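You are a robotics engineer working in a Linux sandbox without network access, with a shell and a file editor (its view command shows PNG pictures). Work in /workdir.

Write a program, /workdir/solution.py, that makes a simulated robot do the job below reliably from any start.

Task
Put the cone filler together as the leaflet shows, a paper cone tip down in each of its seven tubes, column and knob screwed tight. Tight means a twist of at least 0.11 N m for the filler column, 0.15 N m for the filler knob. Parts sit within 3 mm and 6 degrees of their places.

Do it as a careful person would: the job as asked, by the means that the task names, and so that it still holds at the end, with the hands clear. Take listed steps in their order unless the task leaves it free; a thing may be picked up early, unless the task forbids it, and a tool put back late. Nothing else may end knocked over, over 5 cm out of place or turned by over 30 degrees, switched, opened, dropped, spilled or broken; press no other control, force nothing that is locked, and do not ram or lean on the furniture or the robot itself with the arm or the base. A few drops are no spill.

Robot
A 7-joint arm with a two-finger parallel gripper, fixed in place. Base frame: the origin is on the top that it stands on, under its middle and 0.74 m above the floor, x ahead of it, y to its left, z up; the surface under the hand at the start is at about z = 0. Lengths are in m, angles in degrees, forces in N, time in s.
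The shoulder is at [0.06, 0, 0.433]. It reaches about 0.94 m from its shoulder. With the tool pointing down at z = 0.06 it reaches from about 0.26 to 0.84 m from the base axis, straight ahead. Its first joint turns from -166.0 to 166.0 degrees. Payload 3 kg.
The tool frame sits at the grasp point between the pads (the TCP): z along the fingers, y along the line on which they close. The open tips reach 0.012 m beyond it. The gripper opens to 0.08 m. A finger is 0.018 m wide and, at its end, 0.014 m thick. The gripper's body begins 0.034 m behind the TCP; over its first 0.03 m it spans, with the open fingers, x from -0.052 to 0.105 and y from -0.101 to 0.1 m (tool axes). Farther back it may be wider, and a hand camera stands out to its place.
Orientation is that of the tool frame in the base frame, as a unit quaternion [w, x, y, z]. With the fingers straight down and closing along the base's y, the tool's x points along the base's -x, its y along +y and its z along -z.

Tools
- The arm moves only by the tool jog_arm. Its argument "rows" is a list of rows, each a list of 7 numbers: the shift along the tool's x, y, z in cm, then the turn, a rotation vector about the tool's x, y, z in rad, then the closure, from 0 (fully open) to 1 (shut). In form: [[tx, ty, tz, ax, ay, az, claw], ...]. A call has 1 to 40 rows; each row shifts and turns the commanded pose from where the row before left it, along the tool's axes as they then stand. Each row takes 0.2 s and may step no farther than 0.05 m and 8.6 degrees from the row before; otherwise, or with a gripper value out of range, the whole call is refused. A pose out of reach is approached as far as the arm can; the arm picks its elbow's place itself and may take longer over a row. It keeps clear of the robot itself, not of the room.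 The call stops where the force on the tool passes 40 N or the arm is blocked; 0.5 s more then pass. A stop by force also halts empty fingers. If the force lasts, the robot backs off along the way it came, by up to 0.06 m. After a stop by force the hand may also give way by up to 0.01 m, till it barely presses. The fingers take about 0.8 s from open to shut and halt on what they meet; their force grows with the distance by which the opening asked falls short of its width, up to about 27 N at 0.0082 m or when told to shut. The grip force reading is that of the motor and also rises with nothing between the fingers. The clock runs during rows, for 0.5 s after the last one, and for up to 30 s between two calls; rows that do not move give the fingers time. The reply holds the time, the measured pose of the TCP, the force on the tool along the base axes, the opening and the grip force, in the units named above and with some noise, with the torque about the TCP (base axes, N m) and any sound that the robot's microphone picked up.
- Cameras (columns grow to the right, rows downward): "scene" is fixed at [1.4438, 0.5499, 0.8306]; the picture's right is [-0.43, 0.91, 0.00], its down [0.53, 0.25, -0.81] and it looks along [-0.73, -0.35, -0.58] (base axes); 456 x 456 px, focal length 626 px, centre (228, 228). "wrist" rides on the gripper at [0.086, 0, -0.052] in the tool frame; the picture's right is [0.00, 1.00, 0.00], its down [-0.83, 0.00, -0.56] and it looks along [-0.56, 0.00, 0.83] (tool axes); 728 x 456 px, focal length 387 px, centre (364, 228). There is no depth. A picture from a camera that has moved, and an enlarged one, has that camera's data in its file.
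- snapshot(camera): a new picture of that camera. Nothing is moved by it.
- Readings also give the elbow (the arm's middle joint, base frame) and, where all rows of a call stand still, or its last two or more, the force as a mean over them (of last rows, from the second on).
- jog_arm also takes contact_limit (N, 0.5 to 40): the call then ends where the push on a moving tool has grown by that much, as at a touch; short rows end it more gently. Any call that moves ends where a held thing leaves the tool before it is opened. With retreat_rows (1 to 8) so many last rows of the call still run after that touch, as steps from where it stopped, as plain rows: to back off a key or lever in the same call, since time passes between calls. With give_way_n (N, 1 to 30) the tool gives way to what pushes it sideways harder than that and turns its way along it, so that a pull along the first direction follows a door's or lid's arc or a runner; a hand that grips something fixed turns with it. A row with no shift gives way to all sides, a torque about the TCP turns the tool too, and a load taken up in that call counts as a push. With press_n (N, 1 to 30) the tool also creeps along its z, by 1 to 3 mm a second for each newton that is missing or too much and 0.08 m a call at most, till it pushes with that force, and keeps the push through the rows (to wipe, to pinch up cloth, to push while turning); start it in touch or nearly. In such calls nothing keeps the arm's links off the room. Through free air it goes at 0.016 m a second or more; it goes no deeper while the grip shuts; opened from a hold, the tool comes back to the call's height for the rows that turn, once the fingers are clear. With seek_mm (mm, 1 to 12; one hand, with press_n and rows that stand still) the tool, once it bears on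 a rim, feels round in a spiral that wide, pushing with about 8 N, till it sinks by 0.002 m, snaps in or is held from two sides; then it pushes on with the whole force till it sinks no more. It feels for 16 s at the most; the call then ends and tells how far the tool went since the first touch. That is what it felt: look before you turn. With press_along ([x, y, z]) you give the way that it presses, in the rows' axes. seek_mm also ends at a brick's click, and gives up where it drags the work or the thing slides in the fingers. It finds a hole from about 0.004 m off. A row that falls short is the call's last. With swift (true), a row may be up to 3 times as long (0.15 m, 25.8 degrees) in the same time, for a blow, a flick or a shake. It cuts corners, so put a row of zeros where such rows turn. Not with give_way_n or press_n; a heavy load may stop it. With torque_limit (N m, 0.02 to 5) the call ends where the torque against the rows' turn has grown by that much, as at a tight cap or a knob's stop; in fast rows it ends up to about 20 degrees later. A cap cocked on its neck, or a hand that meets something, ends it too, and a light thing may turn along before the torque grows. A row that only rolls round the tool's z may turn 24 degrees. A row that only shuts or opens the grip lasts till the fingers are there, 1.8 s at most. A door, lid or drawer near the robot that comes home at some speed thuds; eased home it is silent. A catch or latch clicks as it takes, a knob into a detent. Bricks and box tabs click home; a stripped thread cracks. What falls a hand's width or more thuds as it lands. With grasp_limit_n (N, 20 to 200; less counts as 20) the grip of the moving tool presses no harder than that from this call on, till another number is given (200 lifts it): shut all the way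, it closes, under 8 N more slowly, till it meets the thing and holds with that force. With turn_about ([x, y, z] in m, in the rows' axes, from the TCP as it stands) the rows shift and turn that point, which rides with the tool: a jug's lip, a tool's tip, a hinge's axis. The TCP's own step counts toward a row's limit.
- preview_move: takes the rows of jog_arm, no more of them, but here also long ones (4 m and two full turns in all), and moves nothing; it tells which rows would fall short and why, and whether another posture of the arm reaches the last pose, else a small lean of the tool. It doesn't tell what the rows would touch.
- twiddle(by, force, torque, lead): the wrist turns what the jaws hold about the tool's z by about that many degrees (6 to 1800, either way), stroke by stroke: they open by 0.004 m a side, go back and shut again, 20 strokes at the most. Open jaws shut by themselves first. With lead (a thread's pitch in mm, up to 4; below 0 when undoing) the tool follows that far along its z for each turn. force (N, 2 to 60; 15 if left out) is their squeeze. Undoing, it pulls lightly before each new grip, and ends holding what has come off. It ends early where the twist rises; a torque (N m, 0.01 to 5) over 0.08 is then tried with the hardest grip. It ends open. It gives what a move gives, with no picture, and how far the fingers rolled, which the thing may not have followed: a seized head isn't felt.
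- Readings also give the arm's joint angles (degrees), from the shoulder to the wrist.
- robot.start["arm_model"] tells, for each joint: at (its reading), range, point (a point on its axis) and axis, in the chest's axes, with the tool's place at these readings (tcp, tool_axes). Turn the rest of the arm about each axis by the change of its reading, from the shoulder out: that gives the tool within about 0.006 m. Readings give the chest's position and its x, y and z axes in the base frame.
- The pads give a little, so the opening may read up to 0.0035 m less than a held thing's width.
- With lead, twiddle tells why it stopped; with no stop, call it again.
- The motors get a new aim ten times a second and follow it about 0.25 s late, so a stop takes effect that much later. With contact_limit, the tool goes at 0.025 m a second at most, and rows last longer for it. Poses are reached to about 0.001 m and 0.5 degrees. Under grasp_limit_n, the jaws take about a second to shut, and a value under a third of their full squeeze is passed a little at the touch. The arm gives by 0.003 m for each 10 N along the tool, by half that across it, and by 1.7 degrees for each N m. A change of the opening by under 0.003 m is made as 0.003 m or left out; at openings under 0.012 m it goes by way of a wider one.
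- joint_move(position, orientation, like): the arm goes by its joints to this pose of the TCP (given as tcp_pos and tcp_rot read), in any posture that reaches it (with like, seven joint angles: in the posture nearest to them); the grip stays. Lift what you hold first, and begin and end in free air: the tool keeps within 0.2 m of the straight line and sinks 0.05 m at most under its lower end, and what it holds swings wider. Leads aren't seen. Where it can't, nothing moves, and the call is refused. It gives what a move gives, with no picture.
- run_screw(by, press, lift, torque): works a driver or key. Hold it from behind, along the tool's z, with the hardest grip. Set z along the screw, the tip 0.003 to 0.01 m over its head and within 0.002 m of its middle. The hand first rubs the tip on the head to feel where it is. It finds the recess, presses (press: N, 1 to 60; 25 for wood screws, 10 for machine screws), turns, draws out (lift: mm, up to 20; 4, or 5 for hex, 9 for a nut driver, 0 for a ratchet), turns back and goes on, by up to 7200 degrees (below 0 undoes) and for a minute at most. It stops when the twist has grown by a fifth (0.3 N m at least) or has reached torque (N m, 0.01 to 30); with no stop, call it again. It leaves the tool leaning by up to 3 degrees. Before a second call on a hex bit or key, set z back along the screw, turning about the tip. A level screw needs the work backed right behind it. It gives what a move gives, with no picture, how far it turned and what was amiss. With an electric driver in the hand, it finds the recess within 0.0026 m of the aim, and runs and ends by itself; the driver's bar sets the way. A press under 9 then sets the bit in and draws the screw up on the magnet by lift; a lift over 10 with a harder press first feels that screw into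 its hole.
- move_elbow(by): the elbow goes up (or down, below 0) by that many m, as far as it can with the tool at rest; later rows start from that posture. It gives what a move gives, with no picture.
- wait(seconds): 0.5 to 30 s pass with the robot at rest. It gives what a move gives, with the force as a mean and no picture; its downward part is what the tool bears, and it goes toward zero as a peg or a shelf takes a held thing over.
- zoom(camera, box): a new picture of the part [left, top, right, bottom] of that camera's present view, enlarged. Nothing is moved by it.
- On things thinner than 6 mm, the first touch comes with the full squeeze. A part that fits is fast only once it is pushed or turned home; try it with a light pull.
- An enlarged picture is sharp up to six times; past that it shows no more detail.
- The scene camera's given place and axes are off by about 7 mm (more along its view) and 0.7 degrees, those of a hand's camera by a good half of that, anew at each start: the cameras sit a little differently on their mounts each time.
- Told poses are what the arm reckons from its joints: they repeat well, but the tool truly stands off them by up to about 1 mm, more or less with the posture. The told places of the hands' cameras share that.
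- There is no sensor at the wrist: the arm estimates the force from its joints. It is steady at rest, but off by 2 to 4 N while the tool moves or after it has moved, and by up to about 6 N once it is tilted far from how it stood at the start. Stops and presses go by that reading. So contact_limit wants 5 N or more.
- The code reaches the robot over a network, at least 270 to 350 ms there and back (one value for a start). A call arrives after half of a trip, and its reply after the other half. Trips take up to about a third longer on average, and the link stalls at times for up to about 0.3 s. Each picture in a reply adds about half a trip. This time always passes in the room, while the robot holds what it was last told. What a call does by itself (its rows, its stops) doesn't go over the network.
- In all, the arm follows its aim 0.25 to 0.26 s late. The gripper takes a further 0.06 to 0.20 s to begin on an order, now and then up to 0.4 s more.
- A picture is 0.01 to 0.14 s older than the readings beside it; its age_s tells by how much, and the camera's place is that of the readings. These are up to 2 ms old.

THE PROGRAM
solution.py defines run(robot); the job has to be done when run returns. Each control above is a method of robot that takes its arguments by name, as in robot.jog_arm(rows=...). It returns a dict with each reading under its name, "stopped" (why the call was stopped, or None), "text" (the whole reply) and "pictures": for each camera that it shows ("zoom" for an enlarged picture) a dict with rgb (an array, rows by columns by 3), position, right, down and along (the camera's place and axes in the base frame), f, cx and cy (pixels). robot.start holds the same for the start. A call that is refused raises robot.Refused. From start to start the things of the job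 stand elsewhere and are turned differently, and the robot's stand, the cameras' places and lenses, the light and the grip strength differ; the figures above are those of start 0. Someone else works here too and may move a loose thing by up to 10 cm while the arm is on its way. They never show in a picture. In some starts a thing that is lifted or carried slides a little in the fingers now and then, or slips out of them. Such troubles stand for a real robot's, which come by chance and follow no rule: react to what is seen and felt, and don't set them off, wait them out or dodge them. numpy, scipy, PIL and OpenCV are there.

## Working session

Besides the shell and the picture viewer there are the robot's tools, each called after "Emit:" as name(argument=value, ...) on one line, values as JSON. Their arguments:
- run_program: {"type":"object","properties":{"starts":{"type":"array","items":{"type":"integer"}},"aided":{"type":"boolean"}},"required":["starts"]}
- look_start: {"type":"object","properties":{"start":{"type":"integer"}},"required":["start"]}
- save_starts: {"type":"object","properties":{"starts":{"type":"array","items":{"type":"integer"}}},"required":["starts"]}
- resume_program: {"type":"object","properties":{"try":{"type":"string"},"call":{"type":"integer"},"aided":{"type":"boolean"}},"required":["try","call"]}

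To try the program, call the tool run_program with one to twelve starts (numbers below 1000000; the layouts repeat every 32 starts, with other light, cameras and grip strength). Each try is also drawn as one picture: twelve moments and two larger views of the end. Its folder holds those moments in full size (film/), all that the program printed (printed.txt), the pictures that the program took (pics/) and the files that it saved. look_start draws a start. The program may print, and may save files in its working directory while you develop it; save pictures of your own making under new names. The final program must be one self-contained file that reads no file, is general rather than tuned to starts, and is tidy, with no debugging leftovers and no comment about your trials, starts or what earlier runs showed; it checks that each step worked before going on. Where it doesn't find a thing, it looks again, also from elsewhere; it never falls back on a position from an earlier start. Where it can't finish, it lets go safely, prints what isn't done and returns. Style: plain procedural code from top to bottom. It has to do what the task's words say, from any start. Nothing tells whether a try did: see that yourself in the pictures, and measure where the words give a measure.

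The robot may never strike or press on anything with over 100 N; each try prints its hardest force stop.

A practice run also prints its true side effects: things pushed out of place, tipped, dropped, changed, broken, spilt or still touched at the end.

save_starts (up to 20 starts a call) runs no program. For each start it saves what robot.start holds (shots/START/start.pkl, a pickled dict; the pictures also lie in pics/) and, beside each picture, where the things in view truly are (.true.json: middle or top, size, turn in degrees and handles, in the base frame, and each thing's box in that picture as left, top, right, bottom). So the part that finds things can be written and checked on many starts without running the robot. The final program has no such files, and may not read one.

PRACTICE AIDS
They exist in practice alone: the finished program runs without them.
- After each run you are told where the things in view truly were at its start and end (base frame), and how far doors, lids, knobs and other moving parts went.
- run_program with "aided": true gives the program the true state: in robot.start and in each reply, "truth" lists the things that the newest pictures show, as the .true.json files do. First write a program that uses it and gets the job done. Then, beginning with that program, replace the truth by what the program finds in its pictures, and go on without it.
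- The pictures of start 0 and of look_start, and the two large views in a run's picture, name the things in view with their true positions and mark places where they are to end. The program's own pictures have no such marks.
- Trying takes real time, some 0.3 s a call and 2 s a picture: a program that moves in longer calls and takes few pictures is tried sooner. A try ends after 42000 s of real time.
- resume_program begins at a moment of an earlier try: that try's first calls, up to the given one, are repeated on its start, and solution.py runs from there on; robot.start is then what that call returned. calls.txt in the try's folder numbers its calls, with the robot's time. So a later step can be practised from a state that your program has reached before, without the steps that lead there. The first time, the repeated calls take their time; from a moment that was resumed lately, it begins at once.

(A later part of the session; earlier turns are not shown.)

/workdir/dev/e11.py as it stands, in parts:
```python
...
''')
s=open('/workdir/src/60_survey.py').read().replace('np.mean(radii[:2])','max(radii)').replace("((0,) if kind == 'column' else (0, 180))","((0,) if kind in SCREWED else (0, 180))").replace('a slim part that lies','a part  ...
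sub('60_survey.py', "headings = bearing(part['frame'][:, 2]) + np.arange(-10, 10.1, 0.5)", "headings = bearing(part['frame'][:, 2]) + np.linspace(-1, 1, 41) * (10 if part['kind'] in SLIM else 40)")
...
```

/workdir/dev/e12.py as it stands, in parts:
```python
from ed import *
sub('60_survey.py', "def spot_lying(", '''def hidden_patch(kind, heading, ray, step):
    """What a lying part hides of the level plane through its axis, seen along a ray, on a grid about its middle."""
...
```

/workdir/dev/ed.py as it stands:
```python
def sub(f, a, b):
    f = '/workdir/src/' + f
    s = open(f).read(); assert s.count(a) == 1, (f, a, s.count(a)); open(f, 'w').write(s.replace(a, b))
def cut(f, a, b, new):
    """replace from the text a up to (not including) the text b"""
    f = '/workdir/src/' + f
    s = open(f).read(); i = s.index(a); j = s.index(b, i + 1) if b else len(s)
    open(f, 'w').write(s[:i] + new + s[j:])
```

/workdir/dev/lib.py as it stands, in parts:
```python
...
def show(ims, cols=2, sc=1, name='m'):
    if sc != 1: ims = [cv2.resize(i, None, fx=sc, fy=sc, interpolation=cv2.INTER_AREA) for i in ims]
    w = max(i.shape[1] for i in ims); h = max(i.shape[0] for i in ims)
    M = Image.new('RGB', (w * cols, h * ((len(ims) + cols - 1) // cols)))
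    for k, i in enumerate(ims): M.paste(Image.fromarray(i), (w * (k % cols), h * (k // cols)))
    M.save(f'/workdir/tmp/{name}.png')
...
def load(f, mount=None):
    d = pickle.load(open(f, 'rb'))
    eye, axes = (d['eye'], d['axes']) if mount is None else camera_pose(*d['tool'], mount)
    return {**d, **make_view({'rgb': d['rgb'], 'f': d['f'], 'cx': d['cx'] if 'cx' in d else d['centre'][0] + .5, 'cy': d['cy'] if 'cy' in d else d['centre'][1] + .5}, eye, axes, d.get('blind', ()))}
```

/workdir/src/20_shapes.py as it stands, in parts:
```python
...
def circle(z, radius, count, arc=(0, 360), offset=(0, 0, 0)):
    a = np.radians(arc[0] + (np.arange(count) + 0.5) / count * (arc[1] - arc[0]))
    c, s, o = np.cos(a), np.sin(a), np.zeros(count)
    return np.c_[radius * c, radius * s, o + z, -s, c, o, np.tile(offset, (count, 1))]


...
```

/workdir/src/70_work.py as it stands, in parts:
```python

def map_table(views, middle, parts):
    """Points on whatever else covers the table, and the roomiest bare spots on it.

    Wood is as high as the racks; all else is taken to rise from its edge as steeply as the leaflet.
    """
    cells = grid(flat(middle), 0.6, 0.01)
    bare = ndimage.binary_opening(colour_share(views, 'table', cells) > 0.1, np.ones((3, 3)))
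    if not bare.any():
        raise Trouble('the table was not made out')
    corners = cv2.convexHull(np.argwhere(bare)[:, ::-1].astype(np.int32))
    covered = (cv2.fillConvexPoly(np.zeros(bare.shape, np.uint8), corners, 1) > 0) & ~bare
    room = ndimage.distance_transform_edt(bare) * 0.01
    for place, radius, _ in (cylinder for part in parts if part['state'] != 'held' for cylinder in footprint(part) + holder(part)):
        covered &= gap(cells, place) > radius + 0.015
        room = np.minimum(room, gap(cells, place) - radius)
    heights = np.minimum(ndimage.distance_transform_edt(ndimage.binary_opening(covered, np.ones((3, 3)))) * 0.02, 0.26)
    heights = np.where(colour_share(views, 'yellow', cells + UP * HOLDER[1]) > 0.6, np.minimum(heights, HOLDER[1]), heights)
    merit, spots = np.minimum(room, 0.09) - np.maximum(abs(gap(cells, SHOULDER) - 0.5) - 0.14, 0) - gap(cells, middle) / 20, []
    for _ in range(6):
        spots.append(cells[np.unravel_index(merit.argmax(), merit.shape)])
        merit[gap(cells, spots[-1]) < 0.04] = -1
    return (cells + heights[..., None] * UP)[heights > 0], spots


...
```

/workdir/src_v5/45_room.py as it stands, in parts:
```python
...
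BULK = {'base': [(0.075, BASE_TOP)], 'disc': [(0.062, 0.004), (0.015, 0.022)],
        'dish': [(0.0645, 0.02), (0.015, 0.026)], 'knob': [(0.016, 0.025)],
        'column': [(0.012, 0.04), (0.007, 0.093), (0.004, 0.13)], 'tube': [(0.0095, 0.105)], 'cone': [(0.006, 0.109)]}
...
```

Emit:
run_program(starts=[5,12,34,3], aided=true)

```text
start 5: the program ran to its end; ended at 734 s after 372 calls; force stops 0; side effects: none; picture: runs/048_start5/film.png
truly, at the start (base frame, m): filler base middle [0.471, 0.069, 0.017], turned 179.0 degrees; guide disc middle [0.793, -0.047, 0.011], turned 83.0 degrees; cone tube middle [0.824, 0.188, 0.059], turned 167.0 degrees; paper cone middle [0.306, 0.196, 0.061], turned 171.0 degrees; cone tube middle [0.783, 0.197, 0.059], turned 167.0 degrees; paper cone middle [0.264, 0.203, 0.061], turned 171.0 degrees; cone tube middle [0.742, 0.207, 0.059], turned 167.0 degrees; paper cone middle [0.223, 0.209, 0.061], turned 171.0 degrees; cone tube middle [0.701, 0.216, 0.059], turned 167.0 degrees; paper cone middle [0.181, 0.216, 0.061], turned 171.0 degrees; cone tube middle [0.793, 0.144, 0.059], turned 167.0 degrees; paper cone middle [0.278, 0.15, 0.061], turned 171.0 degrees; cone tube middle [0.752, 0.153, 0.059], turned 167.0 degrees; paper cone middle [0.236, 0.157, 0.061], turned 171.0 degrees; cone tube middle [0.711, 0.162, 0.059], turned 167.0 degrees; paper cone middle [0.195, 0.163, 0.061], turned 171.0 degrees
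truly, at the end (base frame, m): filler base middle [0.471, 0.069, 0.017], turned 179.0 degrees; guide disc middle [0.793, -0.047, 0.011], turned 83.0 degrees; cone tube middle [0.824, 0.188, 0.059], turned 167.0 degrees; paper cone middle [0.306, 0.196, 0.061], turned 171.0 degrees; cone tube middle [0.783, 0.197, 0.059], turned 167.0 degrees; paper cone middle [0.264, 0.203, 0.061], turned 171.0 degrees; cone tube middle [0.742, 0.207, 0.059], turned 167.0 degrees; paper cone middle [0.223, 0.209, 0.061], turned 171.0 degrees; cone tube middle [0.701, 0.216, 0.059], turned 167.0 degrees; paper cone middle [0.181, 0.216, 0.061], turned 171.0 degrees; cone tube middle [0.793, 0.144, 0.059], turned 167.0 degrees; paper cone middle [0.278, 0.15, 0.061], turned 171.0 degrees; cone tube middle [0.752, 0.153, 0.059], turned 167.0 degrees; paper cone middle [0.236, 0.157, 0.061], turned 171.0 degrees; cone tube middle [0.711, 0.162, 0.059], turned 167.0 degrees; paper cone middle [0.195, 0.163, 0.061], turned 171.0 degrees
Setback: the knob dropped
Setback: the knob dropped
Setback: the knob dropped
Setback: the knob dropped
Not done: column, disc, tube 1, tube 2, tube 3, tube 4, tube 5, tube 6, tube 7, cone 1, cone 2, cone 3, cone 4, cone 5, cone 6, cone 7, dish, knob

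start 12: the program ran to its end; ended at 1381 s after 691 calls; force stops 0; side effects: none; picture: runs/048_start12/film.png
truly, at the start (base frame, m): filler base middle [0.428, -0.12, 0.017], turned 13.0 degrees; guide disc middle [0.216, 0.069, 0.011], turned -36.0 degrees; cone tube middle [0.104, -0.21, 0.059], turned -7.0 degrees; paper cone middle [0.614, -0.304, 0.061], turned 9.0 degrees; cone tube middle [0.146, -0.215, 0.059], turned -7.0 degrees; paper cone middle [0.655, -0.297, 0.061], turned 9.0 degrees; cone tube middle [0.187, -0.22, 0.059], turned -7.0 degrees; paper cone middle [0.697, -0.291, 0.061], turned 9.0 degrees; cone tube middle [0.229, -0.226, 0.059], turned -7.0 degrees; paper cone middle [0.738, -0.284, 0.061], turned 9.0 degrees; cone tube middle [0.131, -0.163, 0.059], turned -7.0 degrees; paper cone middle [0.627, -0.251, 0.061], turned 9.0 degrees; cone tube middle [0.173, -0.168, 0.059], turned -7.0 degrees; paper cone middle [0.668, -0.245, 0.061], turned 9.0 degrees; cone tube middle [0.215, -0.174, 0.059], turned -7.0 degrees; paper cone middle [0.71, -0.238, 0.061], turned 9.0 degrees
truly, at the end (base frame, m): filler base middle [0.428, -0.12, 0.017], turned 13.0 degrees; guide disc middle [0.216, 0.069, 0.011], turned -36.0 degrees; cone tube middle [0.104, -0.21, 0.059], turned -7.0 degrees; paper cone middle [0.614, -0.304, 0.061], turned 9.0 degrees; cone tube middle [0.146, -0.215, 0.059], turned -7.0 degrees; paper cone middle [0.655, -0.297, 0.061], turned 9.0 degrees; cone tube middle [0.187, -0.22, 0.059], turned -7.0 degrees; paper cone middle [0.697, -0.291, 0.061], turned 9.0 degrees; cone tube middle [0.229, -0.226, 0.059], turned -7.0 degrees; paper cone middle [0.738, -0.284, 0.061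], turned 9.0 degrees; cone tube middle [0.131, -0.163, 0.059], turned -7.0 degrees; paper cone middle [0.627, -0.251, 0.061], turned 9.0 degrees; cone tube middle [0.173, -0.168, 0.059], turned -7.0 degrees; paper cone middle [0.668, -0.245, 0.061], turned 9.0 degrees; cone tube middle [0.215, -0.174, 0.059], turned -7.0 degrees; paper cone middle [0.71, -0.238, 0.061], turned 9.0 degrees
Setback: the knob dropped
Setback: the knob is out of reach
Setback: the knob is not where it was
Setback: the knob dropped
Setback: the knob is out of reach
Setback: the knob is not where it was
Setback: the knob dropped
Setback: the knob is not where it was
Setback: the knob dropped
Setback: the hand met something on its way down to the knob
Not done: column, disc, tube 1, tube 2, tube 3, tube 4, tube 5, tube 6, tube 7, cone 1, cone 2, cone 3, cone 4, cone 5, cone 6, cone 7, dish, knob

start 34: the program ran to its end; ended at 1259 s after 582 calls; force stops 6, the hardest at 442 N; side effects: filler table w slim tipped; filler table w slim was pushed out of place; picture: runs/048_start34/film.png
truly, at the start (base frame, m): filler base middle [0.267, -0.371, 0.017], turned -137.0 degrees; guide disc middle [0.455, -0.541, 0.011], turned -10.0 degrees; cone tube middle [0.581, -0.422, 0.059], turned 127.0 degrees; paper cone middle [0.328, -0.144, 0.061], turned 121.0 degrees; cone tube middle [0.556, -0.388, 0.059], turned 127.0 degrees; paper cone middle [0.306, -0.108, 0.061], turned 121.0 degrees; cone tube middle [0.531, -0.355, 0.059], turned 127.0 degrees; paper cone middle [0.284, -0.072, 0.061], turned 121.0 degrees; cone tube middle [0.505, -0.321, 0.059], turned 127.0 degrees; paper cone middle [0.262, -0.036, 0.061], turned 121.0 degrees; cone tube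 middle [0.529, -0.435, 0.059], turned 127.0 degrees; paper cone middle [0.274, -0.152, 0.061], turned 121.0 degrees; cone tube middle [0.503, -0.402, 0.059], turned 127.0 degrees; paper cone middle [0.252, -0.116, 0.061], turned 121.0 degrees; cone tube middle [0.478, -0.368, 0.059], turned 127.0 degrees; paper cone middle [0.231, -0.08, 0.061], turned 121.0 degrees
truly, at the end (base frame, m): filler base middle [0.267, -0.371, 0.017], turned -137.0 degrees; guide disc middle [0.455, -0.541, 0.011], turned -10.0 degrees; cone tube middle [0.581, -0.422, 0.059], turned 127.0 degrees; paper cone middle [0.328, -0.144, 0.061], turned 121.0 degrees; cone tube middle [0.556, -0.388, 0.059], turned 127.0 degrees; paper cone middle [0.306, -0.108, 0.061], turned 121.0 degrees; cone tube middle [0.531, -0.355, 0.059], turned 127.0 degrees; paper cone middle [0.284, -0.072, 0.061], turned 121.0 degrees; cone tube middle [0.505, -0.321, 0.059], turned 127.0 degrees; paper cone middle [0.262, -0.036, 0.061], turned 121.0 degrees; cone tube middle [0.529, -0.435, 0.059], turned 127.0 degrees; paper cone middle [0.274, -0.152, 0.061], turned 121.0 degrees; cone tube middle [0.503, -0.402, 0.059], turned 127.0 degrees; paper cone middle [0.252, -0.116, 0.061], turned 121.0 degrees; cone tube middle [0.478, -0.368, 0.059], turned 127.0 degrees; paper cone middle [0.231, -0.08, 0.061], turned 121.0 degrees
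Setback: the knob dropped
Setback: the knob dropped
Setback: the knob dropped
Setback: the knob is not where it was
Setback: the knob dropped
Setback: no knob was found
Setback: no knob was found
Setback: no knob was found
Setback: no knob was found
Setback: no knob was found
Not done: column, disc, tube 1, tube 2, tube 3, tube 4, tube 5, tube 6, tube 7, cone 1, cone 2, cone 3, cone 4, cone 5, cone 6, cone 7, dish, knob

start 3: the program ran to its end; ended at 962 s after 445 calls; force stops 2, the hardest at 83 N; side effects: none; picture: runs/048_start3/film.png
truly, at the start (base frame, m): filler base middle [0.451, -0.028, 0.017], turned 56.0 degrees; guide disc middle [0.235, 0.085, 0.011], turned -85.0 degrees; cone tube middle [0.177, -0.152, 0.059], turned 27.0 degrees; paper cone middle [0.661, -0.146, 0.061], turned 3.0 degrees; cone tube middle [0.215, -0.132, 0.059], turned 27.0 degrees; paper cone middle [0.703, -0.144, 0.061], turned 3.0 degrees; cone tube middle [0.252, -0.113, 0.059], turned 27.0 degrees; paper cone middle [0.745, -0.142, 0.061], turned 3.0 degrees; cone tube middle [0.289, -0.094, 0.059], turned 27.0 degrees; paper cone middle [0.787, -0.139, 0.061], turned 3.0 degrees; cone tube middle [0.173, -0.097, 0.059], turned 27.0 degrees; paper cone middle [0.679, -0.095, 0.061], turned 3.0 degrees; cone tube middle [0.21, -0.078, 0.059], turned 27.0 degrees; paper cone middle [0.721, -0.093, 0.061], turned 3.0 degrees; cone tube middle [0.248, -0.059, 0.059], turned 27.0 degrees; paper cone middle [0.763, -0.091, 0.061], turned 3.0 degrees
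truly, at the end (base frame, m): filler base middle [0.451, -0.028, 0.017], turned 56.0 degrees; guide disc middle [0.235, 0.085, 0.011], turned -85.0 degrees; cone tube middle [0.177, -0.152, 0.059], turned 27.0 degrees; paper cone middle [0.661, -0.146, 0.061], turned 3.0 degrees; cone tube middle [0.215, -0.132, 0.059], turned 27.0 degrees; paper cone middle [0.703, -0.144, 0.061], turned 3.0 degrees; cone tube middle [0.252, -0.113, 0.059], turned 27.0 degrees; paper cone middle [0.745, -0.142, 0.061], turned 3.0 degrees; cone tube middle [0.289, -0.094, 0.059], turned 27.0 degrees; paper cone middle [0.787, -0.139, 0.061], turned 3.0 degrees; cone tube middle [0.173, -0.097, 0.059], turned 27.0 degrees; paper cone middle [0.679, -0.095, 0.061], turned 3.0 degrees; cone tube middle [0.21, -0.078, 0.059], turned 27.0 degrees; paper cone middle [0.721, -0.093, 0.061], turned 3.0 degrees; cone tube middle [0.248, -0.059, 0.059], turned 27.0 degrees; paper cone middle [0.763, -0.091, 0.061], turned 3.0 degrees
Setback: the knob dropped
Setback: the knob slipped out of the fingers
Setback: the knob dropped
Setback: no knob was found
Setback: no knob was found
Setback: no knob was found
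Setback: no knob was found
Setback: no knob was found
Not done: column, disc, tube 1, tube 2, tube 3, tube 4, tube 5, tube 6, tube 7, cone 1, cone 2, cone 3, cone 4, cone 5, cone 6, cone 7, dish, knob
```

```bash
cd /workdir; for s in 34 3; do echo == $s; grep -n -i 'force\|blocked' runs/048_start$s/log.txt | grep -v 'TEXT' | cut -c1-260; done; n=$(grep -n -i 'force\|blocked' runs/048_start34/log.txt | head -1 | cut -d: -f1); sed -n "$((n-22)),$((n+8))p" runs/048_start34/log.txt | cut -c1-200
```

```text
== 34
172:  #104 jog_ t210 [317.5, -588.8, 26.2, -270.0, -22.0] q [-70, 65, 3, 74, 6, 61, -162] F [-0.5, -0.2, -0.8] M [0.17, -0.16, -0.07] w 0.0439 0.0 NOT stopped in row 7: the force on the tool changed by as much as was asked; the commanded pose now lies on the r
182:  #112 join t228 [-263.5, -171.9, 110.7, -151.5, 42.7] q [-136, 33, -15, 129, 9, 63, -7] F [-0.3, -1.0, -0.1] M [0.22, -0.15, -0.09] w 0.031 28.0 NOT the force on the tool passed its limit at 190 N (the readings are from after the stop); the commanded pose
185:  #114 join t231 [-263.9, -173.0, 109.7, -151.9, 42.9] q [-142, 33, -9, 128, 6, 62, -4] F [-0.4, 0.2, 5.8] M [-0.35, 0.0, -0.08] w 0.031 27.5 NOT the force on the tool passed its limit at 247 N (the readings are from after the stop); the commanded pose is 
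188:  #116 join t234 [-263.3, -172.7, 109.5, -140.0, 43.0] q [-140, 32, -9, 129, -1, 62, -8] F [-0.2, -0.8, -2.1] M [0.4, -0.29, -0.08] w 0.031 28.4 NOT the force on the tool passed its limit at 139 N (the readings are from after the stop); the commanded pose 
191:  #118 join t237 [-263.9, -173.1, 107.8, -140.2, 42.7] q [-140, 33, -9, 129, -1, 61, -8] F [-0.9, 0.8, 2.9] M [-0.21, -0.29, -0.13] w 0.031 28.6 NOT the force on the tool passed its limit at 142 N (the readings are from after the stop); the commanded pose 
501:  #309 join t615 [-255.8, -186.5, 110.2, -150.3, 42.1] q [-148, 32, -2, 129, 2, 61, -1] F [-1.7, -2.4, -0.9] M [0.25, -0.21, -0.08] w 0.031 28.0 NOT the force on the tool passed its limit at 442 N (the readings are from after the stop); the commanded pose 
504:  #311 join t618 [-253.0, -182.6, 109.4, -150.0, 42.8] q [-148, 32, -2, 129, 1, 62, -1] F [-1.3, 0.9, -1.4] M [0.14, -0.25, -0.24] w 0.031 28.0 NOT the force on the tool passed its limit at 137 N (the readings are from after the stop); the commanded pose i
== 3
85:  #52 join t97 [672.8, 202.3, 80.9, 54.1, 41.8] q [29, 76, -9, 48, -11, 93, -28] F [1.4, -2.3, -1.0] M [0.12, 0.3, -0.21] w 0.031 42.5 NOT the force on the tool passed its limit at 83 N (the readings are from after the stop); the commanded pose is now the m
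152:  #87 join t172 [675.2, 215.8, 106.5, 49.7, 15.2] q [26, 52, -6, 87, -3, 55, -26] F [-1.6, -0.8, 0.4] M [0.05, -0.2, -0.01] w 0.0439 0.1 NOT the arm was blocked (forearm on something outside); the commanded pose is now the measured one
155:  #89 join t175 [678.8, 215.9, 106.3, 49.6, 14.4] q [22, 52, -1, 87, -8, 54, -23] F [-0.4, -3.1, -0.6] M [0.25, 0.04, -0.13] w 0.0439 0.1 NOT the arm was blocked (forearm on something outside); the commanded pose is now the measured one
161:  #94 jog_ t182 [672.9, 214.1, 26.4, 50.2, 0.1] q [18, 57, 2, 95, -3, 28, -29] F [0.0, -1.6, 2.8] M [0.26, -0.05, 0.11] w 0.0439 0.2 NOT stopped in row 6: the arm was blocked; the commanded pose is now the measured one
265:  #162 join t325 [673.3, 205.5, 129.9, 65.7, 41.8] q [29, 64, -5, 63, -21, 87, -33] F [1.6, -0.5, -1.7] M [-0.09, 0.15, -0.22] w 0.0313 42.8 NOT the force on the tool passed its limit at 69 N (the readings are from after the stop); the commanded pose is no
268:  #164 join t328 [675.1, 204.7, 125.1, 66.1, 42.1] q [29, 65, -5, 63, -21, 87, -33] F [2.0, -1.4, -0.1] M [-0.04, 0.18, -0.35] w 0.0313 42.8 NOT the arm was blocked; the commanded pose is now the measured one
  #86 jog_ t177 [234.7, -542.2, 45.0, -120.1, -15.0] q [-56, 48, -15, 121, -17, 4, 71] F [0.7, -0.6, -0.1] M [-0.06, 0.09, 0.0] w 0.0439 0.0  
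  #87 jog_ t180 [234.7, -542.1, 16.0, -120.1, -15.0] q [-56, 52, -15, 118, -16, 2, 71] F [1.5, 0.2, 0.5] M [-0.07, 0.17, 0.04] w 0.0439 0.1  
  #88 jog_ t181 [234.7, -542.0, 15.9, -120.1, -15.0] q [-56, 52, -15, 118, -16, 2, 71] F [1.6, 0.2, 0.7] M [-0.07, 0.17, 0.04] w 0.031 27.9  
  #89 jog_ t183 [234.6, -542.4, 51.1, -120.1, -15.0] q [-56, 47, -15, 121, -16, 4, 70] F [1.6, 0.4, -0.6] M [-0.15, 0.18, -0.01] w 0.031 27.9  
cheapest [(5.5, [0.32, -0.59, 0.02, -90.0, -15.0]), (9.1, [0.33, -0.51, 0.02, 30.0, -15.0])]
way 3.1 0.202 22.3
  #90 join t186 [234.3, -542.9, 170.8, -120.1, -15.0] q [-55, 28, -16, 128, -16, 16, 66] F [0.9, 0.7, -0.6] M [-0.09, 0.08, -0.19] w 0.031 28.5  
  #91 join t187 [275.5, -564.9, 201.1, -105.1, -15.0] q [-60, 27, -9, 124, -16, 19, 52] F [1.4, -1.8, -1.4] M [0.09, 0.11, -0.12] w 0.031 27.5  
  #92 join t188 [317.4, -587.5, 175.1, -90.0, -14.9] q [-61, 34, -5, 116, -11, 17, 35] F [-0.2, -0.1, -1.4] M [-0.12, 0.0, 0.09] w 0.031 27.9  
  #93 join t190 [317.1, -587.8, 55.1, -90.1, -15.0] q [-60, 51, -7, 109, -10, 7, 36] F [-1.1, 0.7, -1.6] M [-0.14, -0.02, 0.04] w 0.031 27.7  
  #94 jog_ t192 [317.3, -587.6, 15.9, -90.0, -14.9] q [-60, 57, -7, 105, -9, 5, 36] F [1.1, -0.1, 0.9] M [-0.04, 0.24, -0.01] w 0.031 27.5  
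  #95 jog_ t194 [317.3, -587.6, 15.7, -90.0, -14.9] q [-60, 57, -7, 105, -9, 5, 36] F [1.3, 0.2, 0.8] M [-0.09, 0.27, -0.03] w 0.0538 0.1  
  #96 jog_ t195 [317.0, -587.5, 56.5, -90.0, -14.9] q [-60, 51, -7, 109, -9, 7, 36] F [0.8, 0.4, -1.5] M [-0.05, 0.12, 0.0] w 0.0538 0.0  
cheapest [(2.9, [0.32, -0.59, 0.02, 90.03, -22.0]), (inf, [0.32, -0.59, 0.02, -89.97, 42.0])]
  #97 jog_ t196 [317.0, -587.7, 56.4, -90.0, -14.9] q [-60, 51, -7, 109, -9, 7, 36] F [0.9, 0.3, -1.5] M [-0.05, 0.13, 0.0] w 0.0439 0.1  
way 10.8 0.2 11.9
  #98 join t198 [317.6, -587.1, 175.4, -89.8, -15.0] q [-53, 35, -13, 116, 2, 16, 26] F [1.4, 1.2, -1.5] M [-0.18, 0.16, 0.02] w 0.0439 0.0  
  #99 join t200 [316.9, -587.4, 200.3, -51.3, -16.6] q [-64, 31, -2, 118, 18, 16, -31] F [-0.9, -0.6, 0.0] M [0.15, -0.1, -0.06] w 0.0439 0.0  
  #100 join t204 [317.3, -588.5, 199.4, 77.1, -21.5] q [-71, 43, 2, 88, 11, 68, -152] F [-0.2, -0.6, -1.0] M [0.25, -0.07, 0.0] w 0.0439 0.1  
  #101 join t206 [317.7, -588.2, 115.4, -269.8, -22.1] q [-70, 54, 3, 82, 6, 66, -162] F [-0.9, -1.2, -0.6] M [0.22, -0.13, -0.01] w 0.0439 0.0  
  #102 join t207 [317.5, -588.5, 85.7, -269.8, -22.0] q [-70, 57, 3, 80, 6, 64, -162] F [-1.3, -0.2, -0.6] M [0.13, -0.17, -0.04] w 0.0439 0.1  
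  #103 jog_ t208 [317.5, -588.8, 44.7, -269.8, -22.0] q [-70, 63, 3, 76, 6, 62, -162] F [-0.3, -2.1, 1.3] M [0.34, -0.16, 0.06] w 0.0439 0.1  
  #104 jog_ t210 [317.5, -588.8, 26.2, -270.0, -22.0] q [-70, 65, 3, 74, 6, 61, -162] F [-0.5, -0.2, -0.8] M [0.17, -0.16, -0.07] w 0.0439 0.0 NOT stopped in row 7: the force on the tool changed by as
  #105 jog_ t212 [317.2, -588.3, 16.7, -269.9, -21.7] q [-70, 66, 3, 74, 6, 60, -163] F [-2.0, -0.6, 0.8] M [0.15, -0.16, -0.03] w 0.0439 0.0  
  #106 jog_ t213 [317.1, -588.0, 16.5, -270.0, -21.7] q [-71, 66, 3, 74, 6, 60, -163] F [-2.3, -1.5, -0.7] M [0.22, -0.22, -0.07] w 0.031 28.4  
  #107 jog_ t215 [316.8, -588.3, 51.5, -270.0, -21.7] q [-71, 62, 3, 78, 6, 61, -162] F [-0.4, -0.3, -1.5] M [0.07, -0.01, -0.15] w 0.031 28.5  
cheapest [(1.2, [-0.26, -0.17, 0.02, -152.0, 42.0]), (1.2, [-0.26, -0.17, 0.02, -140.0, 42.0])]
way 37.5 0.253 20.6
  #108 join t217 [317.2, -588.2, 201.3, -269.9, -21.9] q [-70, 44, 2, 84, 7, 72, -162] F [-1.1, -0.5, -1.0] M [0.18, -0.21, -0.12] w 0.031 27.9  
  #109 join t219 [252.6, -542.5, 252.9, 63.1, -14.9] q [-57, 25, -17, 112, 21, 57, -150] F [-0.1, -0.8, -0.7] M [0.12, -0.07, 0.0] w 0.031 28.0  
  #110 join t223 [-166.5, -240.8, 252.5, -111.6, 31.4] q [-68, -2, -60, 148, -11, 64, -9] F [-2.3, -1.1, -1.8] M [0.3, -0.37, -0.09] w 0.031 27.7  
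```

View /workdir/runs/048_start34/film.png

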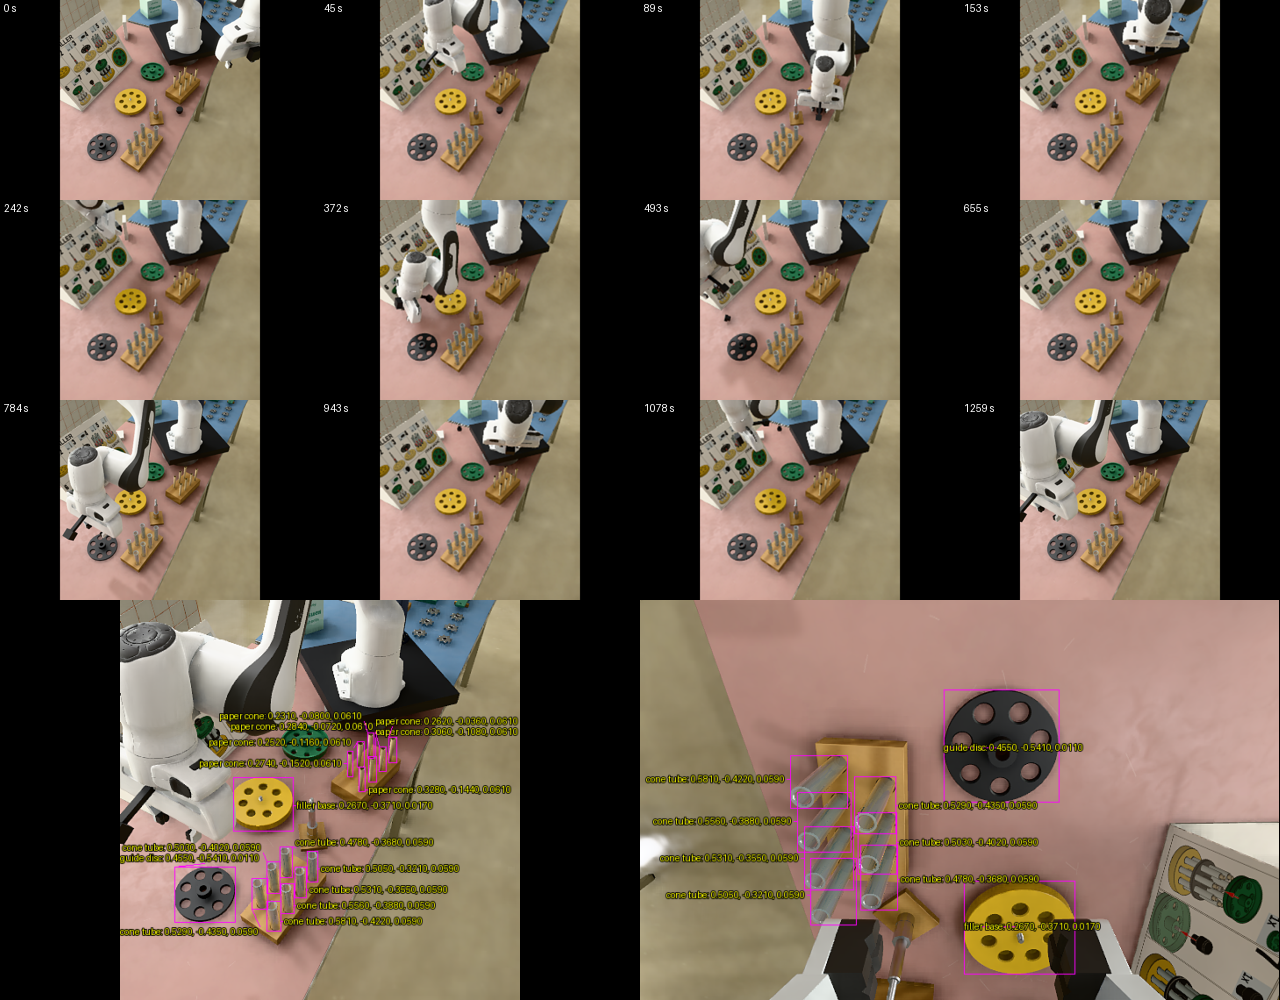

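```bash
cd /workdir; ls runs/048_start3/film runs/048_start34/film | head -40; sed -n 176,194p runs/048_start34/log.txt | cut -c1-140; sed -n 76,88p runs/048_start3/log.txt | cut -c1-140;  sed -n 146,162p runs/048_start3/log.txt | cut -c1-140; cd dev; python3 - <<'E'
from lib import *
ims=[np.array(Image.open(f).convert('RGB')) for f in (sorted(glob.glob('/workdir/runs/048_start34/film/*'))[0],sorted(glob.glob('/workdir/runs/048_start34/film/*'))[4],sorted(glob.glob('/workdir/runs/048_start3/film/*'))[0],sorted(glob.glob('/workdir/runs/048_start3/film/*'))[2])]
show(ims,2,1.3)
E
```

```text
runs/048_start3/film:
00_0s.png
01_34s.png
02_80s.png
03_117s.png
04_178s.png
05_240s.png
06_380s.png
07_500s.png
08_647s.png
09_722s.png
10_844s.png
11_962s.png

runs/048_start34/film:
00_0s.png
01_45s.png
02_89s.png
03_153s.png
04_242s.png
05_372s.png
06_493s.png
07_655s.png
08_784s.png
09_943s.png
10_1078s.png
11_1259s.png
cheapest [(1.2, [-0.26, -0.17, 0.02, -152.0, 42.0]), (1.2, [-0.26, -0.17, 0.02, -140.0, 42.0])]
way 37.5 0.253 20.6
  #108 join t217 [317.2, -588.2, 201.3, -269.9, -21.9] q [-70, 44, 2, 84, 7, 72, -162] F [-1.1, -0.5, -1.0] M [0.18, -0.21, -0.12] w 0.031 2
  #109 join t219 [252.6, -542.5, 252.9, 63.1, -14.9] q [-57, 25, -17, 112, 21, 57, -150] F [-0.1, -0.8, -0.7] M [0.12, -0.07, 0.0] w 0.031 2
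  #110 join t223 [-166.5, -240.8, 252.5, -111.6, 31.4] q [-68, -2, -60, 148, -11, 64, -9] F [-2.3, -1.1, -1.8] M [0.3, -0.37, -0.09] w 0.031
  #111 join t226 [-263.2, -171.5, 182.8, -151.9, 42.0] q [-129, 23, -23, 132, 8, 70, -7] F [0.7, -0.8, -1.1] M [0.26, -0.21, -0.07] w 0.031 
  #112 join t228 [-263.5, -171.9, 110.7, -151.5, 42.7] q [-136, 33, -15, 129, 9, 63, -7] F [-0.3, -1.0, -0.1] M [0.22, -0.15, -0.09] w 0.031
way 1.4 0.203 52.8
  #113 join t229 [-263.5, -171.8, 203.1, -151.9, 42.2] q [-139, 19, -13, 132, 4, 72, -3] F [0.2, -1.1, -1.8] M [0.22, -0.15, -0.02] w 0.031 
  #114 join t231 [-263.9, -173.0, 109.7, -151.9, 42.9] q [-142, 33, -9, 128, 6, 62, -4] F [-0.4, 0.2, 5.8] M [-0.35, 0.0, -0.08] w 0.031 27.
way 1.3 0.203 52.8
  #115 join t232 [-262.4, -172.1, 202.6, -140.1, 42.2] q [-140, 18, -9, 133, -4, 71, -7] F [-1.5, -1.7, -1.5] M [0.28, -0.39, 0.03] w 0.031 
  #116 join t234 [-263.3, -172.7, 109.5, -140.0, 43.0] q [-140, 32, -9, 129, -1, 62, -8] F [-0.2, -0.8, -2.1] M [0.4, -0.29, -0.08] w 0.031 
way 1.0 0.203 52.8
  #117 join t235 [-263.0, -171.7, 202.7, -140.0, 42.1] q [-140, 18, -9, 132, -4, 71, -7] F [-0.2, 1.5, -1.1] M [0.09, -0.17, -0.16] w 0.031 
  #118 join t237 [-263.9, -173.1, 107.8, -140.2, 42.7] q [-140, 33, -9, 129, -1, 61, -8] F [-0.9, 0.8, 2.9] M [-0.21, -0.29, -0.13] w 0.031 
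way 22.9 0.253 46.4
  #119 join t239 [-263.4, -173.3, 252.9, -140.2, 42.9] q [-140, 12, -9, 132, -4, 79, -7] F [0.2, -0.3, -2.5] M [0.28, -0.21, -0.03] w 0.031 
  #120 join t242 [31.5, -342.6, 252.7, -101.3, 42.4] q [-56, 12, -40, 136, 10, 78, -3] F [-3.7, -1.2, -1.9] M [0.19, -0.31, -0.29] w 0.031 2
sight knob 0.86 [-0.1, 0.1, 0.0] [706.1, -212.8, 0.0]
  #47 jog_ t86 [706.4, -212.5, 19.7, 89.8, 0.1] q [-19, 62, 1, 86, -2, 32, -107] F [-0.9, -1.9, 0.1] M [0.19, -0.05, -0.02] w 0.0439 0.1  
  #48 jog_ t88 [706.7, -212.6, 20.8, 89.8, 0.1] q [-19, 62, 1, 86, -2, 32, -107] F [-1.0, -1.6, 2.1] M [0.18, -0.04, -0.06] w 0.031 42.9  
  #49 jog_ t90 [706.6, -212.4, 55.6, 89.8, 0.1] q [-18, 57, 0, 89, 0, 34, -108] F [0.4, -0.5, -1.7] M [0.1, 0.03, -0.2] w 0.031 43.0  
GOT 4 stalled 0
cheapest [(0.7, [0.67, 0.2, 0.05, 54.37, 41.34]), (0.7, [0.67, 0.2, 0.05, -29.63, 41.34])]
way 20.7 0.206 11.5
  #50 join t92 [706.0, -213.5, 205.2, 89.8, -0.0] q [-19, 39, 1, 96, -1, 45, -108] F [0.0, -0.8, -1.7] M [0.11, -0.03, -0.15] w 0.031 43.3  
  #51 join t95 [671.1, 203.3, 205.9, 54.4, 41.4] q [28, 59, -5, 61, -16, 97, -28] F [2.3, -2.7, 1.4] M [0.26, 0.08, -0.26] w 0.031 43.3  
  #52 join t97 [672.8, 202.3, 80.9, 54.1, 41.8] q [29, 76, -9, 48, -11, 93, -28] F [1.4, -2.3, -1.0] M [0.12, 0.3, -0.21] w 0.031 42.5 NOT t
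way 2.4 0.206 40.5
  #53 join t98 [671.1, 203.4, 206.8, 54.3, 41.5] q [27, 59, -4, 60, -16, 98, -27] F [1.1, -2.2, 0.6] M [0.17, 0.1, -0.39] w 0.031 42.8  
  #54 join t100 [671.6, 203.0, 50.5, 54.2, 41.2] q [28, 80, -9, 45, -11, 92, -27] F [1.4, -2.8, 2.3] M [0.24, 0.04, -0.16] w 0.031 42.6  
MARK stock84 84 cpu 30
cheapest [(586.8, [0.67, 0.21, 0.02, 230.0, -22.0]), (inf, [0.67, 0.21, 0.02, 50.0, 42.0])]
cheapest [(2.4, [0.67, 0.21, 0.02, 50.0, 15.0]), (2.4, [0.67, 0.21, 0.01, 50.0, 0.0])]
  #85 jog_ t169 [632.6, 198.2, 201.9, 19.1, 9.8] q [26, 33, -8, 106, 6, 51, -3] F [0.1, -2.2, -0.1] M [0.29, 0.02, -0.15] w 0.0439 0.0  
way 1.2 0.202 40.3
  #86 join t170 [673.6, 213.0, 175.3, 50.1, 15.3] q [26, 44, -7, 90, -3, 59, -27] F [-0.2, -2.0, 3.1] M [0.19, -0.1, -0.1] w 0.0439 0.0  
  #87 join t172 [675.2, 215.8, 106.5, 49.7, 15.2] q [26, 52, -6, 87, -3, 55, -26] F [-1.6, -0.8, 0.4] M [0.05, -0.2, -0.01] w 0.0439 0.1 NOT
way 0.6 0.2 40.3
  #88 join t173 [672.6, 213.8, 199.5, 50.0, 15.0] q [20, 41, 1, 91, -9, 61, -24] F [2.4, -2.9, 0.6] M [0.23, 0.3, -0.2] w 0.0439 0.0  
  #89 join t175 [678.8, 215.9, 106.3, 49.6, 14.4] q [22, 52, -1, 87, -8, 54, -23] F [-0.4, -3.1, -0.6] M [0.25, 0.04, -0.13] w 0.0439 0.1 NO
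way 1.4 0.2 40.0
  #90 join t176 [678.7, 216.4, 195.9, 49.7, 14.5] q [21, 42, 0, 90, -8, 61, -24] F [1.0, -3.1, -0.6] M [0.33, 0.13, -0.12] w 0.0439 0.0  
  #91 join t178 [673.3, 213.8, 173.0, 50.3, 0.1] q [16, 38, 3, 104, -3, 38, -29] F [0.2, 0.2, 1.0] M [-0.01, 0.03, -0.09] w 0.0439 0.1  
  #92 join t179 [673.4, 213.3, 83.7, 50.2, 0.1] q [18, 49, 2, 100, -2, 31, -30] F [-1.5, -0.8, 0.8] M [0.09, -0.06, 0.09] w 0.0439 0.1  
  #93 jog_ t180 [673.4, 214.1, 42.4, 50.2, 0.1] q [18, 55, 2, 97, -3, 29, -29] F [0.0, -2.0, 1.4] M [0.26, -0.01, 0.02] w 0.0439 0.0  
  #94 jog_ t182 [672.9, 214.1, 26.4, 50.2, 0.1] q [18, 57, 2, 95, -3, 28, -29] F [0.0, -1.6, 2.8] M [0.26, -0.05, 0.11] w 0.0439 0.2 NOT sto
  #95 jog_ t184 [673.6, 212.7, 13.7, 50.2, 0.3] q [18, 59, 1, 94, -3, 27, -29] F [-0.6, -1.4, 2.2] M [0.27, -0.12, 0.17] w 0.0439 0.1  
```

View /workdir/tmp/m.png

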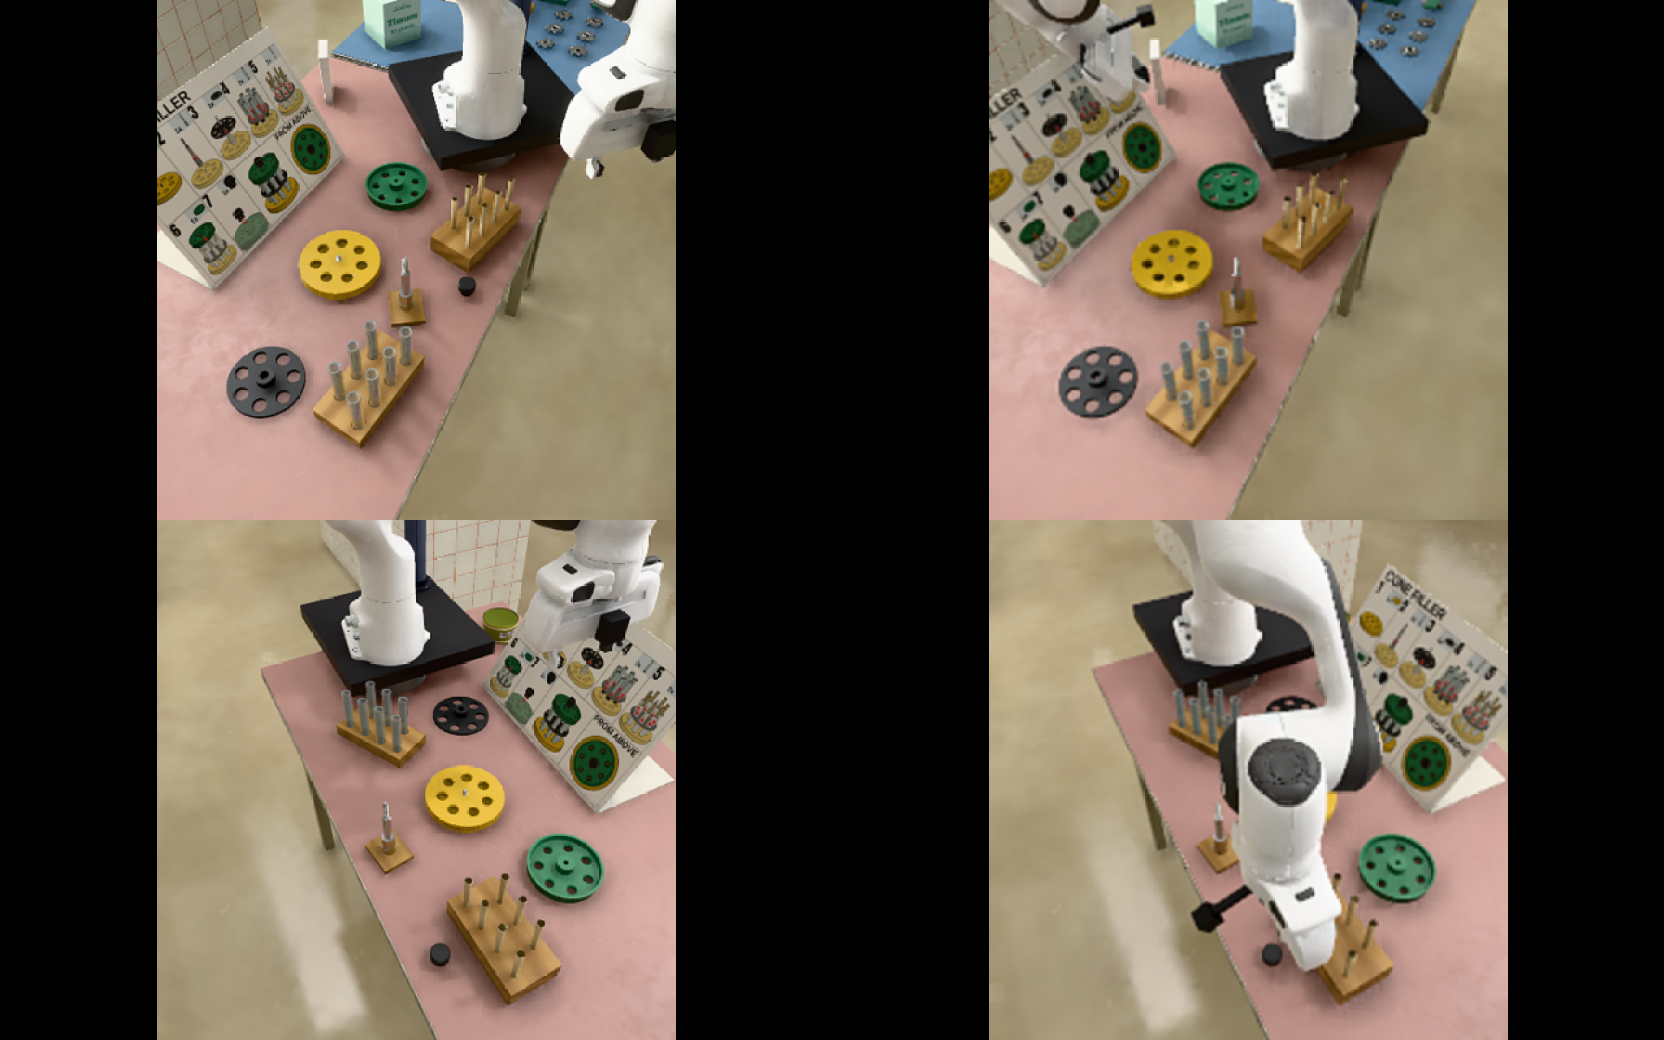

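```bash
cd /workdir; ls shots; python3 - <<'E'
import json,glob
for s in (0,2,3):
    T=json.load(open(f'shots/{s}/pics/000_scene.true.json'))
    print(s, list(T.keys()))
    for t in T['things']:
        if t['name'] not in ('cone tube','paper cone'): print('  ',{k:v for k,v in t.items() if k not in ('box',)})
E
cd dev; python3 - <<'E'
from lib import *
ims=[]
for d in sorted(glob.glob('/workdir/runs/048_*'))+sorted(glob.glob('/workdir/runs/041_*'))[:5]:
    job=pickle.load(open(d+'/mark_survey.pkl','rb'))[0]
    im=np.zeros((400,400,3),np.uint8); P=lambda p:(int(200-p[1]*250),int(280-p[0]*250))
    for p in sorted(job['fixed'],key=lambda p:p[2]): cv2.circle(im,P(p),1,(int(min(255,60+p[2]*750)),)*3,-1)
    for q in job['parts']: cv2.circle(im,P(q['place']),max(2,int(BULK[q['kind']][0][0]*250)),(255,200,0),1)
    for s in job['spots']: cv2.circle(im,P(s),3,(0,255,0),-1)
    cv2.putText(im,d[-11:],(5,15),0,.5,(255,255,255)); ims.append(im)
show(ims,3)
E
```

```text
0
1
10
11
12
13
14
15
2
3
4
5
6
7
8
9
0 ['time_s', 'things']
   {'name': 'filler base', 'centre': [0.488, 0.069, 0.017], 'size': [0.15, 0.15, 0.034], 'yaw': 178.0, 'tilt': 0, 'foot_top_z': [0.0, 0.034]}
   {'name': 'guide disc', 'centre': [0.732, 0.034, 0.011], 'size': [0.121, 0.124, 0.022], 'yaw': 113.0, 'tilt': 0, 'foot_top_z': [0.0, 0.022]}
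2 ['time_s', 'things']
   {'name': 'filler base', 'centre': [0.267, -0.371, 0.017], 'size': [0.15, 0.15, 0.034], 'yaw': -137.0, 'tilt': 0, 'foot_top_z': [0.0, 0.034]}
   {'name': 'guide disc', 'centre': [0.455, -0.541, 0.011], 'size': [0.121, 0.124, 0.022], 'yaw': -10.0, 'tilt': 0, 'foot_top_z': [0.0, 0.022]}
3 ['time_s', 'things']
   {'name': 'filler base', 'centre': [0.451, -0.028, 0.017], 'size': [0.15, 0.15, 0.034], 'yaw': 56.0, 'tilt': 0, 'foot_top_z': [0.0, 0.034]}
   {'name': 'guide disc', 'centre': [0.235, 0.085, 0.011], 'size': [0.121, 0.124, 0.022], 'yaw': -85.0, 'tilt': 0, 'foot_top_z': [0.0, 0.022]}
```

View /workdir/tmp/m.png

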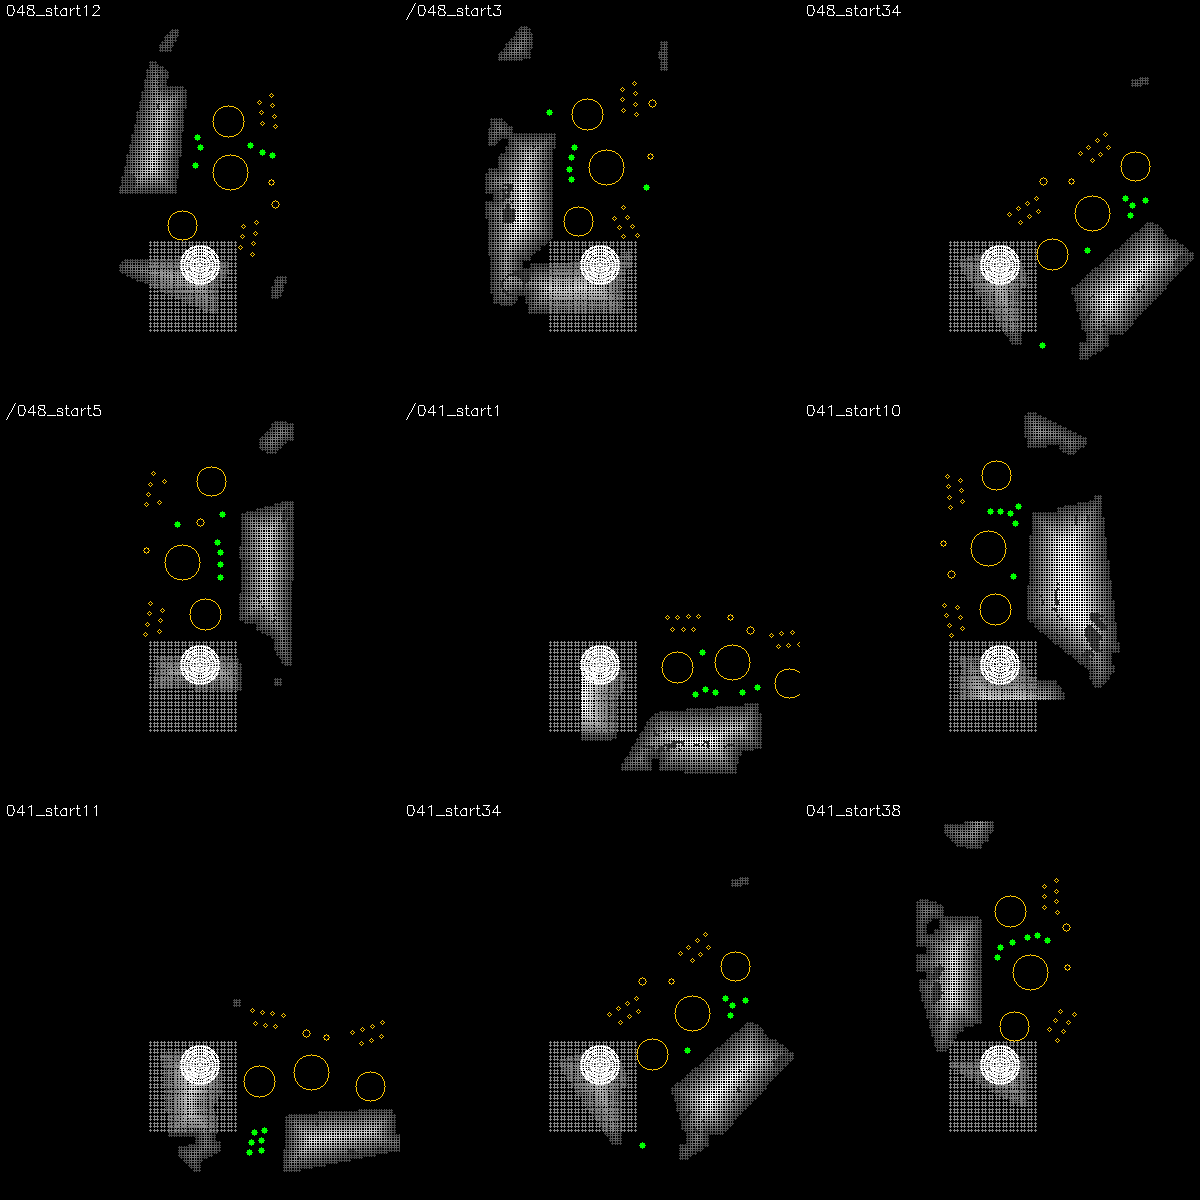

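```bash
cd /workdir/dev; cp -r ../src ../src_v6; python3 - <<'E'
from ed import *
cut('60_survey.py','def map_table' ,None,'') if 'def map_table' in open('/workdir/src/60_survey.py').read() else None
E
grep -n 'def map_table' ../src/*.py; ls ../runs/041_start1 | head -20; ls ../runs/041_start1/pics | head -5; ls -d ../runs/04[0-8]* | tr '\n' ' '; ls -d ../runs/03[0-9]* | tr '\n' ' '
```

```text
../src/70_work.py:3:def map_table(views, middle, parts):
000_look.pkl
001_look.pkl
002_look.pkl
003_look.pkl
004_look.pkl
005_look.pkl
006_look.pkl
007_look.pkl
008_look.pkl
009_look.pkl
010_look.pkl
011_look.pkl
012_look.pkl
013_look.pkl
014_look.pkl
015_look.pkl
016_look.pkl
017_look.pkl
018_look.pkl
019_look.pkl
000_scene.json
000_scene.png
000_wrist.json
000_wrist.png
002_scene.json
../runs/040_start6 ../runs/041_start1 ../runs/041_start10 ../runs/041_start11 ../runs/041_start34 ../runs/041_start38 ../runs/041_start9 ../runs/042_start12 ../runs/042_start13 ../runs/042_start14 ../runs/042_start15 ../runs/042_start32 ../runs/042_start36 ../runs/043_start35 ../runs/043_start37 ../runs/043_start39 ../runs/043_start40 ../runs/043_start44 ../runs/043_start47 ../runs/044_start33 ../runs/044_start34 ../runs/044_start38 ../runs/044_start41 ../runs/044_start45 ../runs/045_start64 ../runs/045_start65 ../runs/045_start66 ../runs/045_start68 ../runs/046_start12 ../runs/046_start2 ../runs/046_start5 ../runs/046_start7 ../runs/047_start12 ../runs/047_start2 ../runs/047_start5 ../runs/047_start7 ../runs/048_start12 ../runs/048_start3 ../runs/048_start34 ../runs/048_start5 ../runs/030_start0 ../runs/030_start2 ../runs/030_start3 ../runs/030_start4 ../runs/031_start0 ../runs/032_start0 ../runs/033_start0 ../runs/033_start2 ../runs/033_start3 ../runs/033_start4 ../runs/034_start0 ../runs/034_start2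 ../runs/034_start3 ../runs/034_start4 ../runs/035_start4 ../runs/036_start4 ../runs/037_start4 ../runs/038_start2 ../runs/038_start3 ../runs/038_start5 ../runs/038_start6 ../runs/038_start7 ../runs/038_start8 ../runs/039_start6 
```

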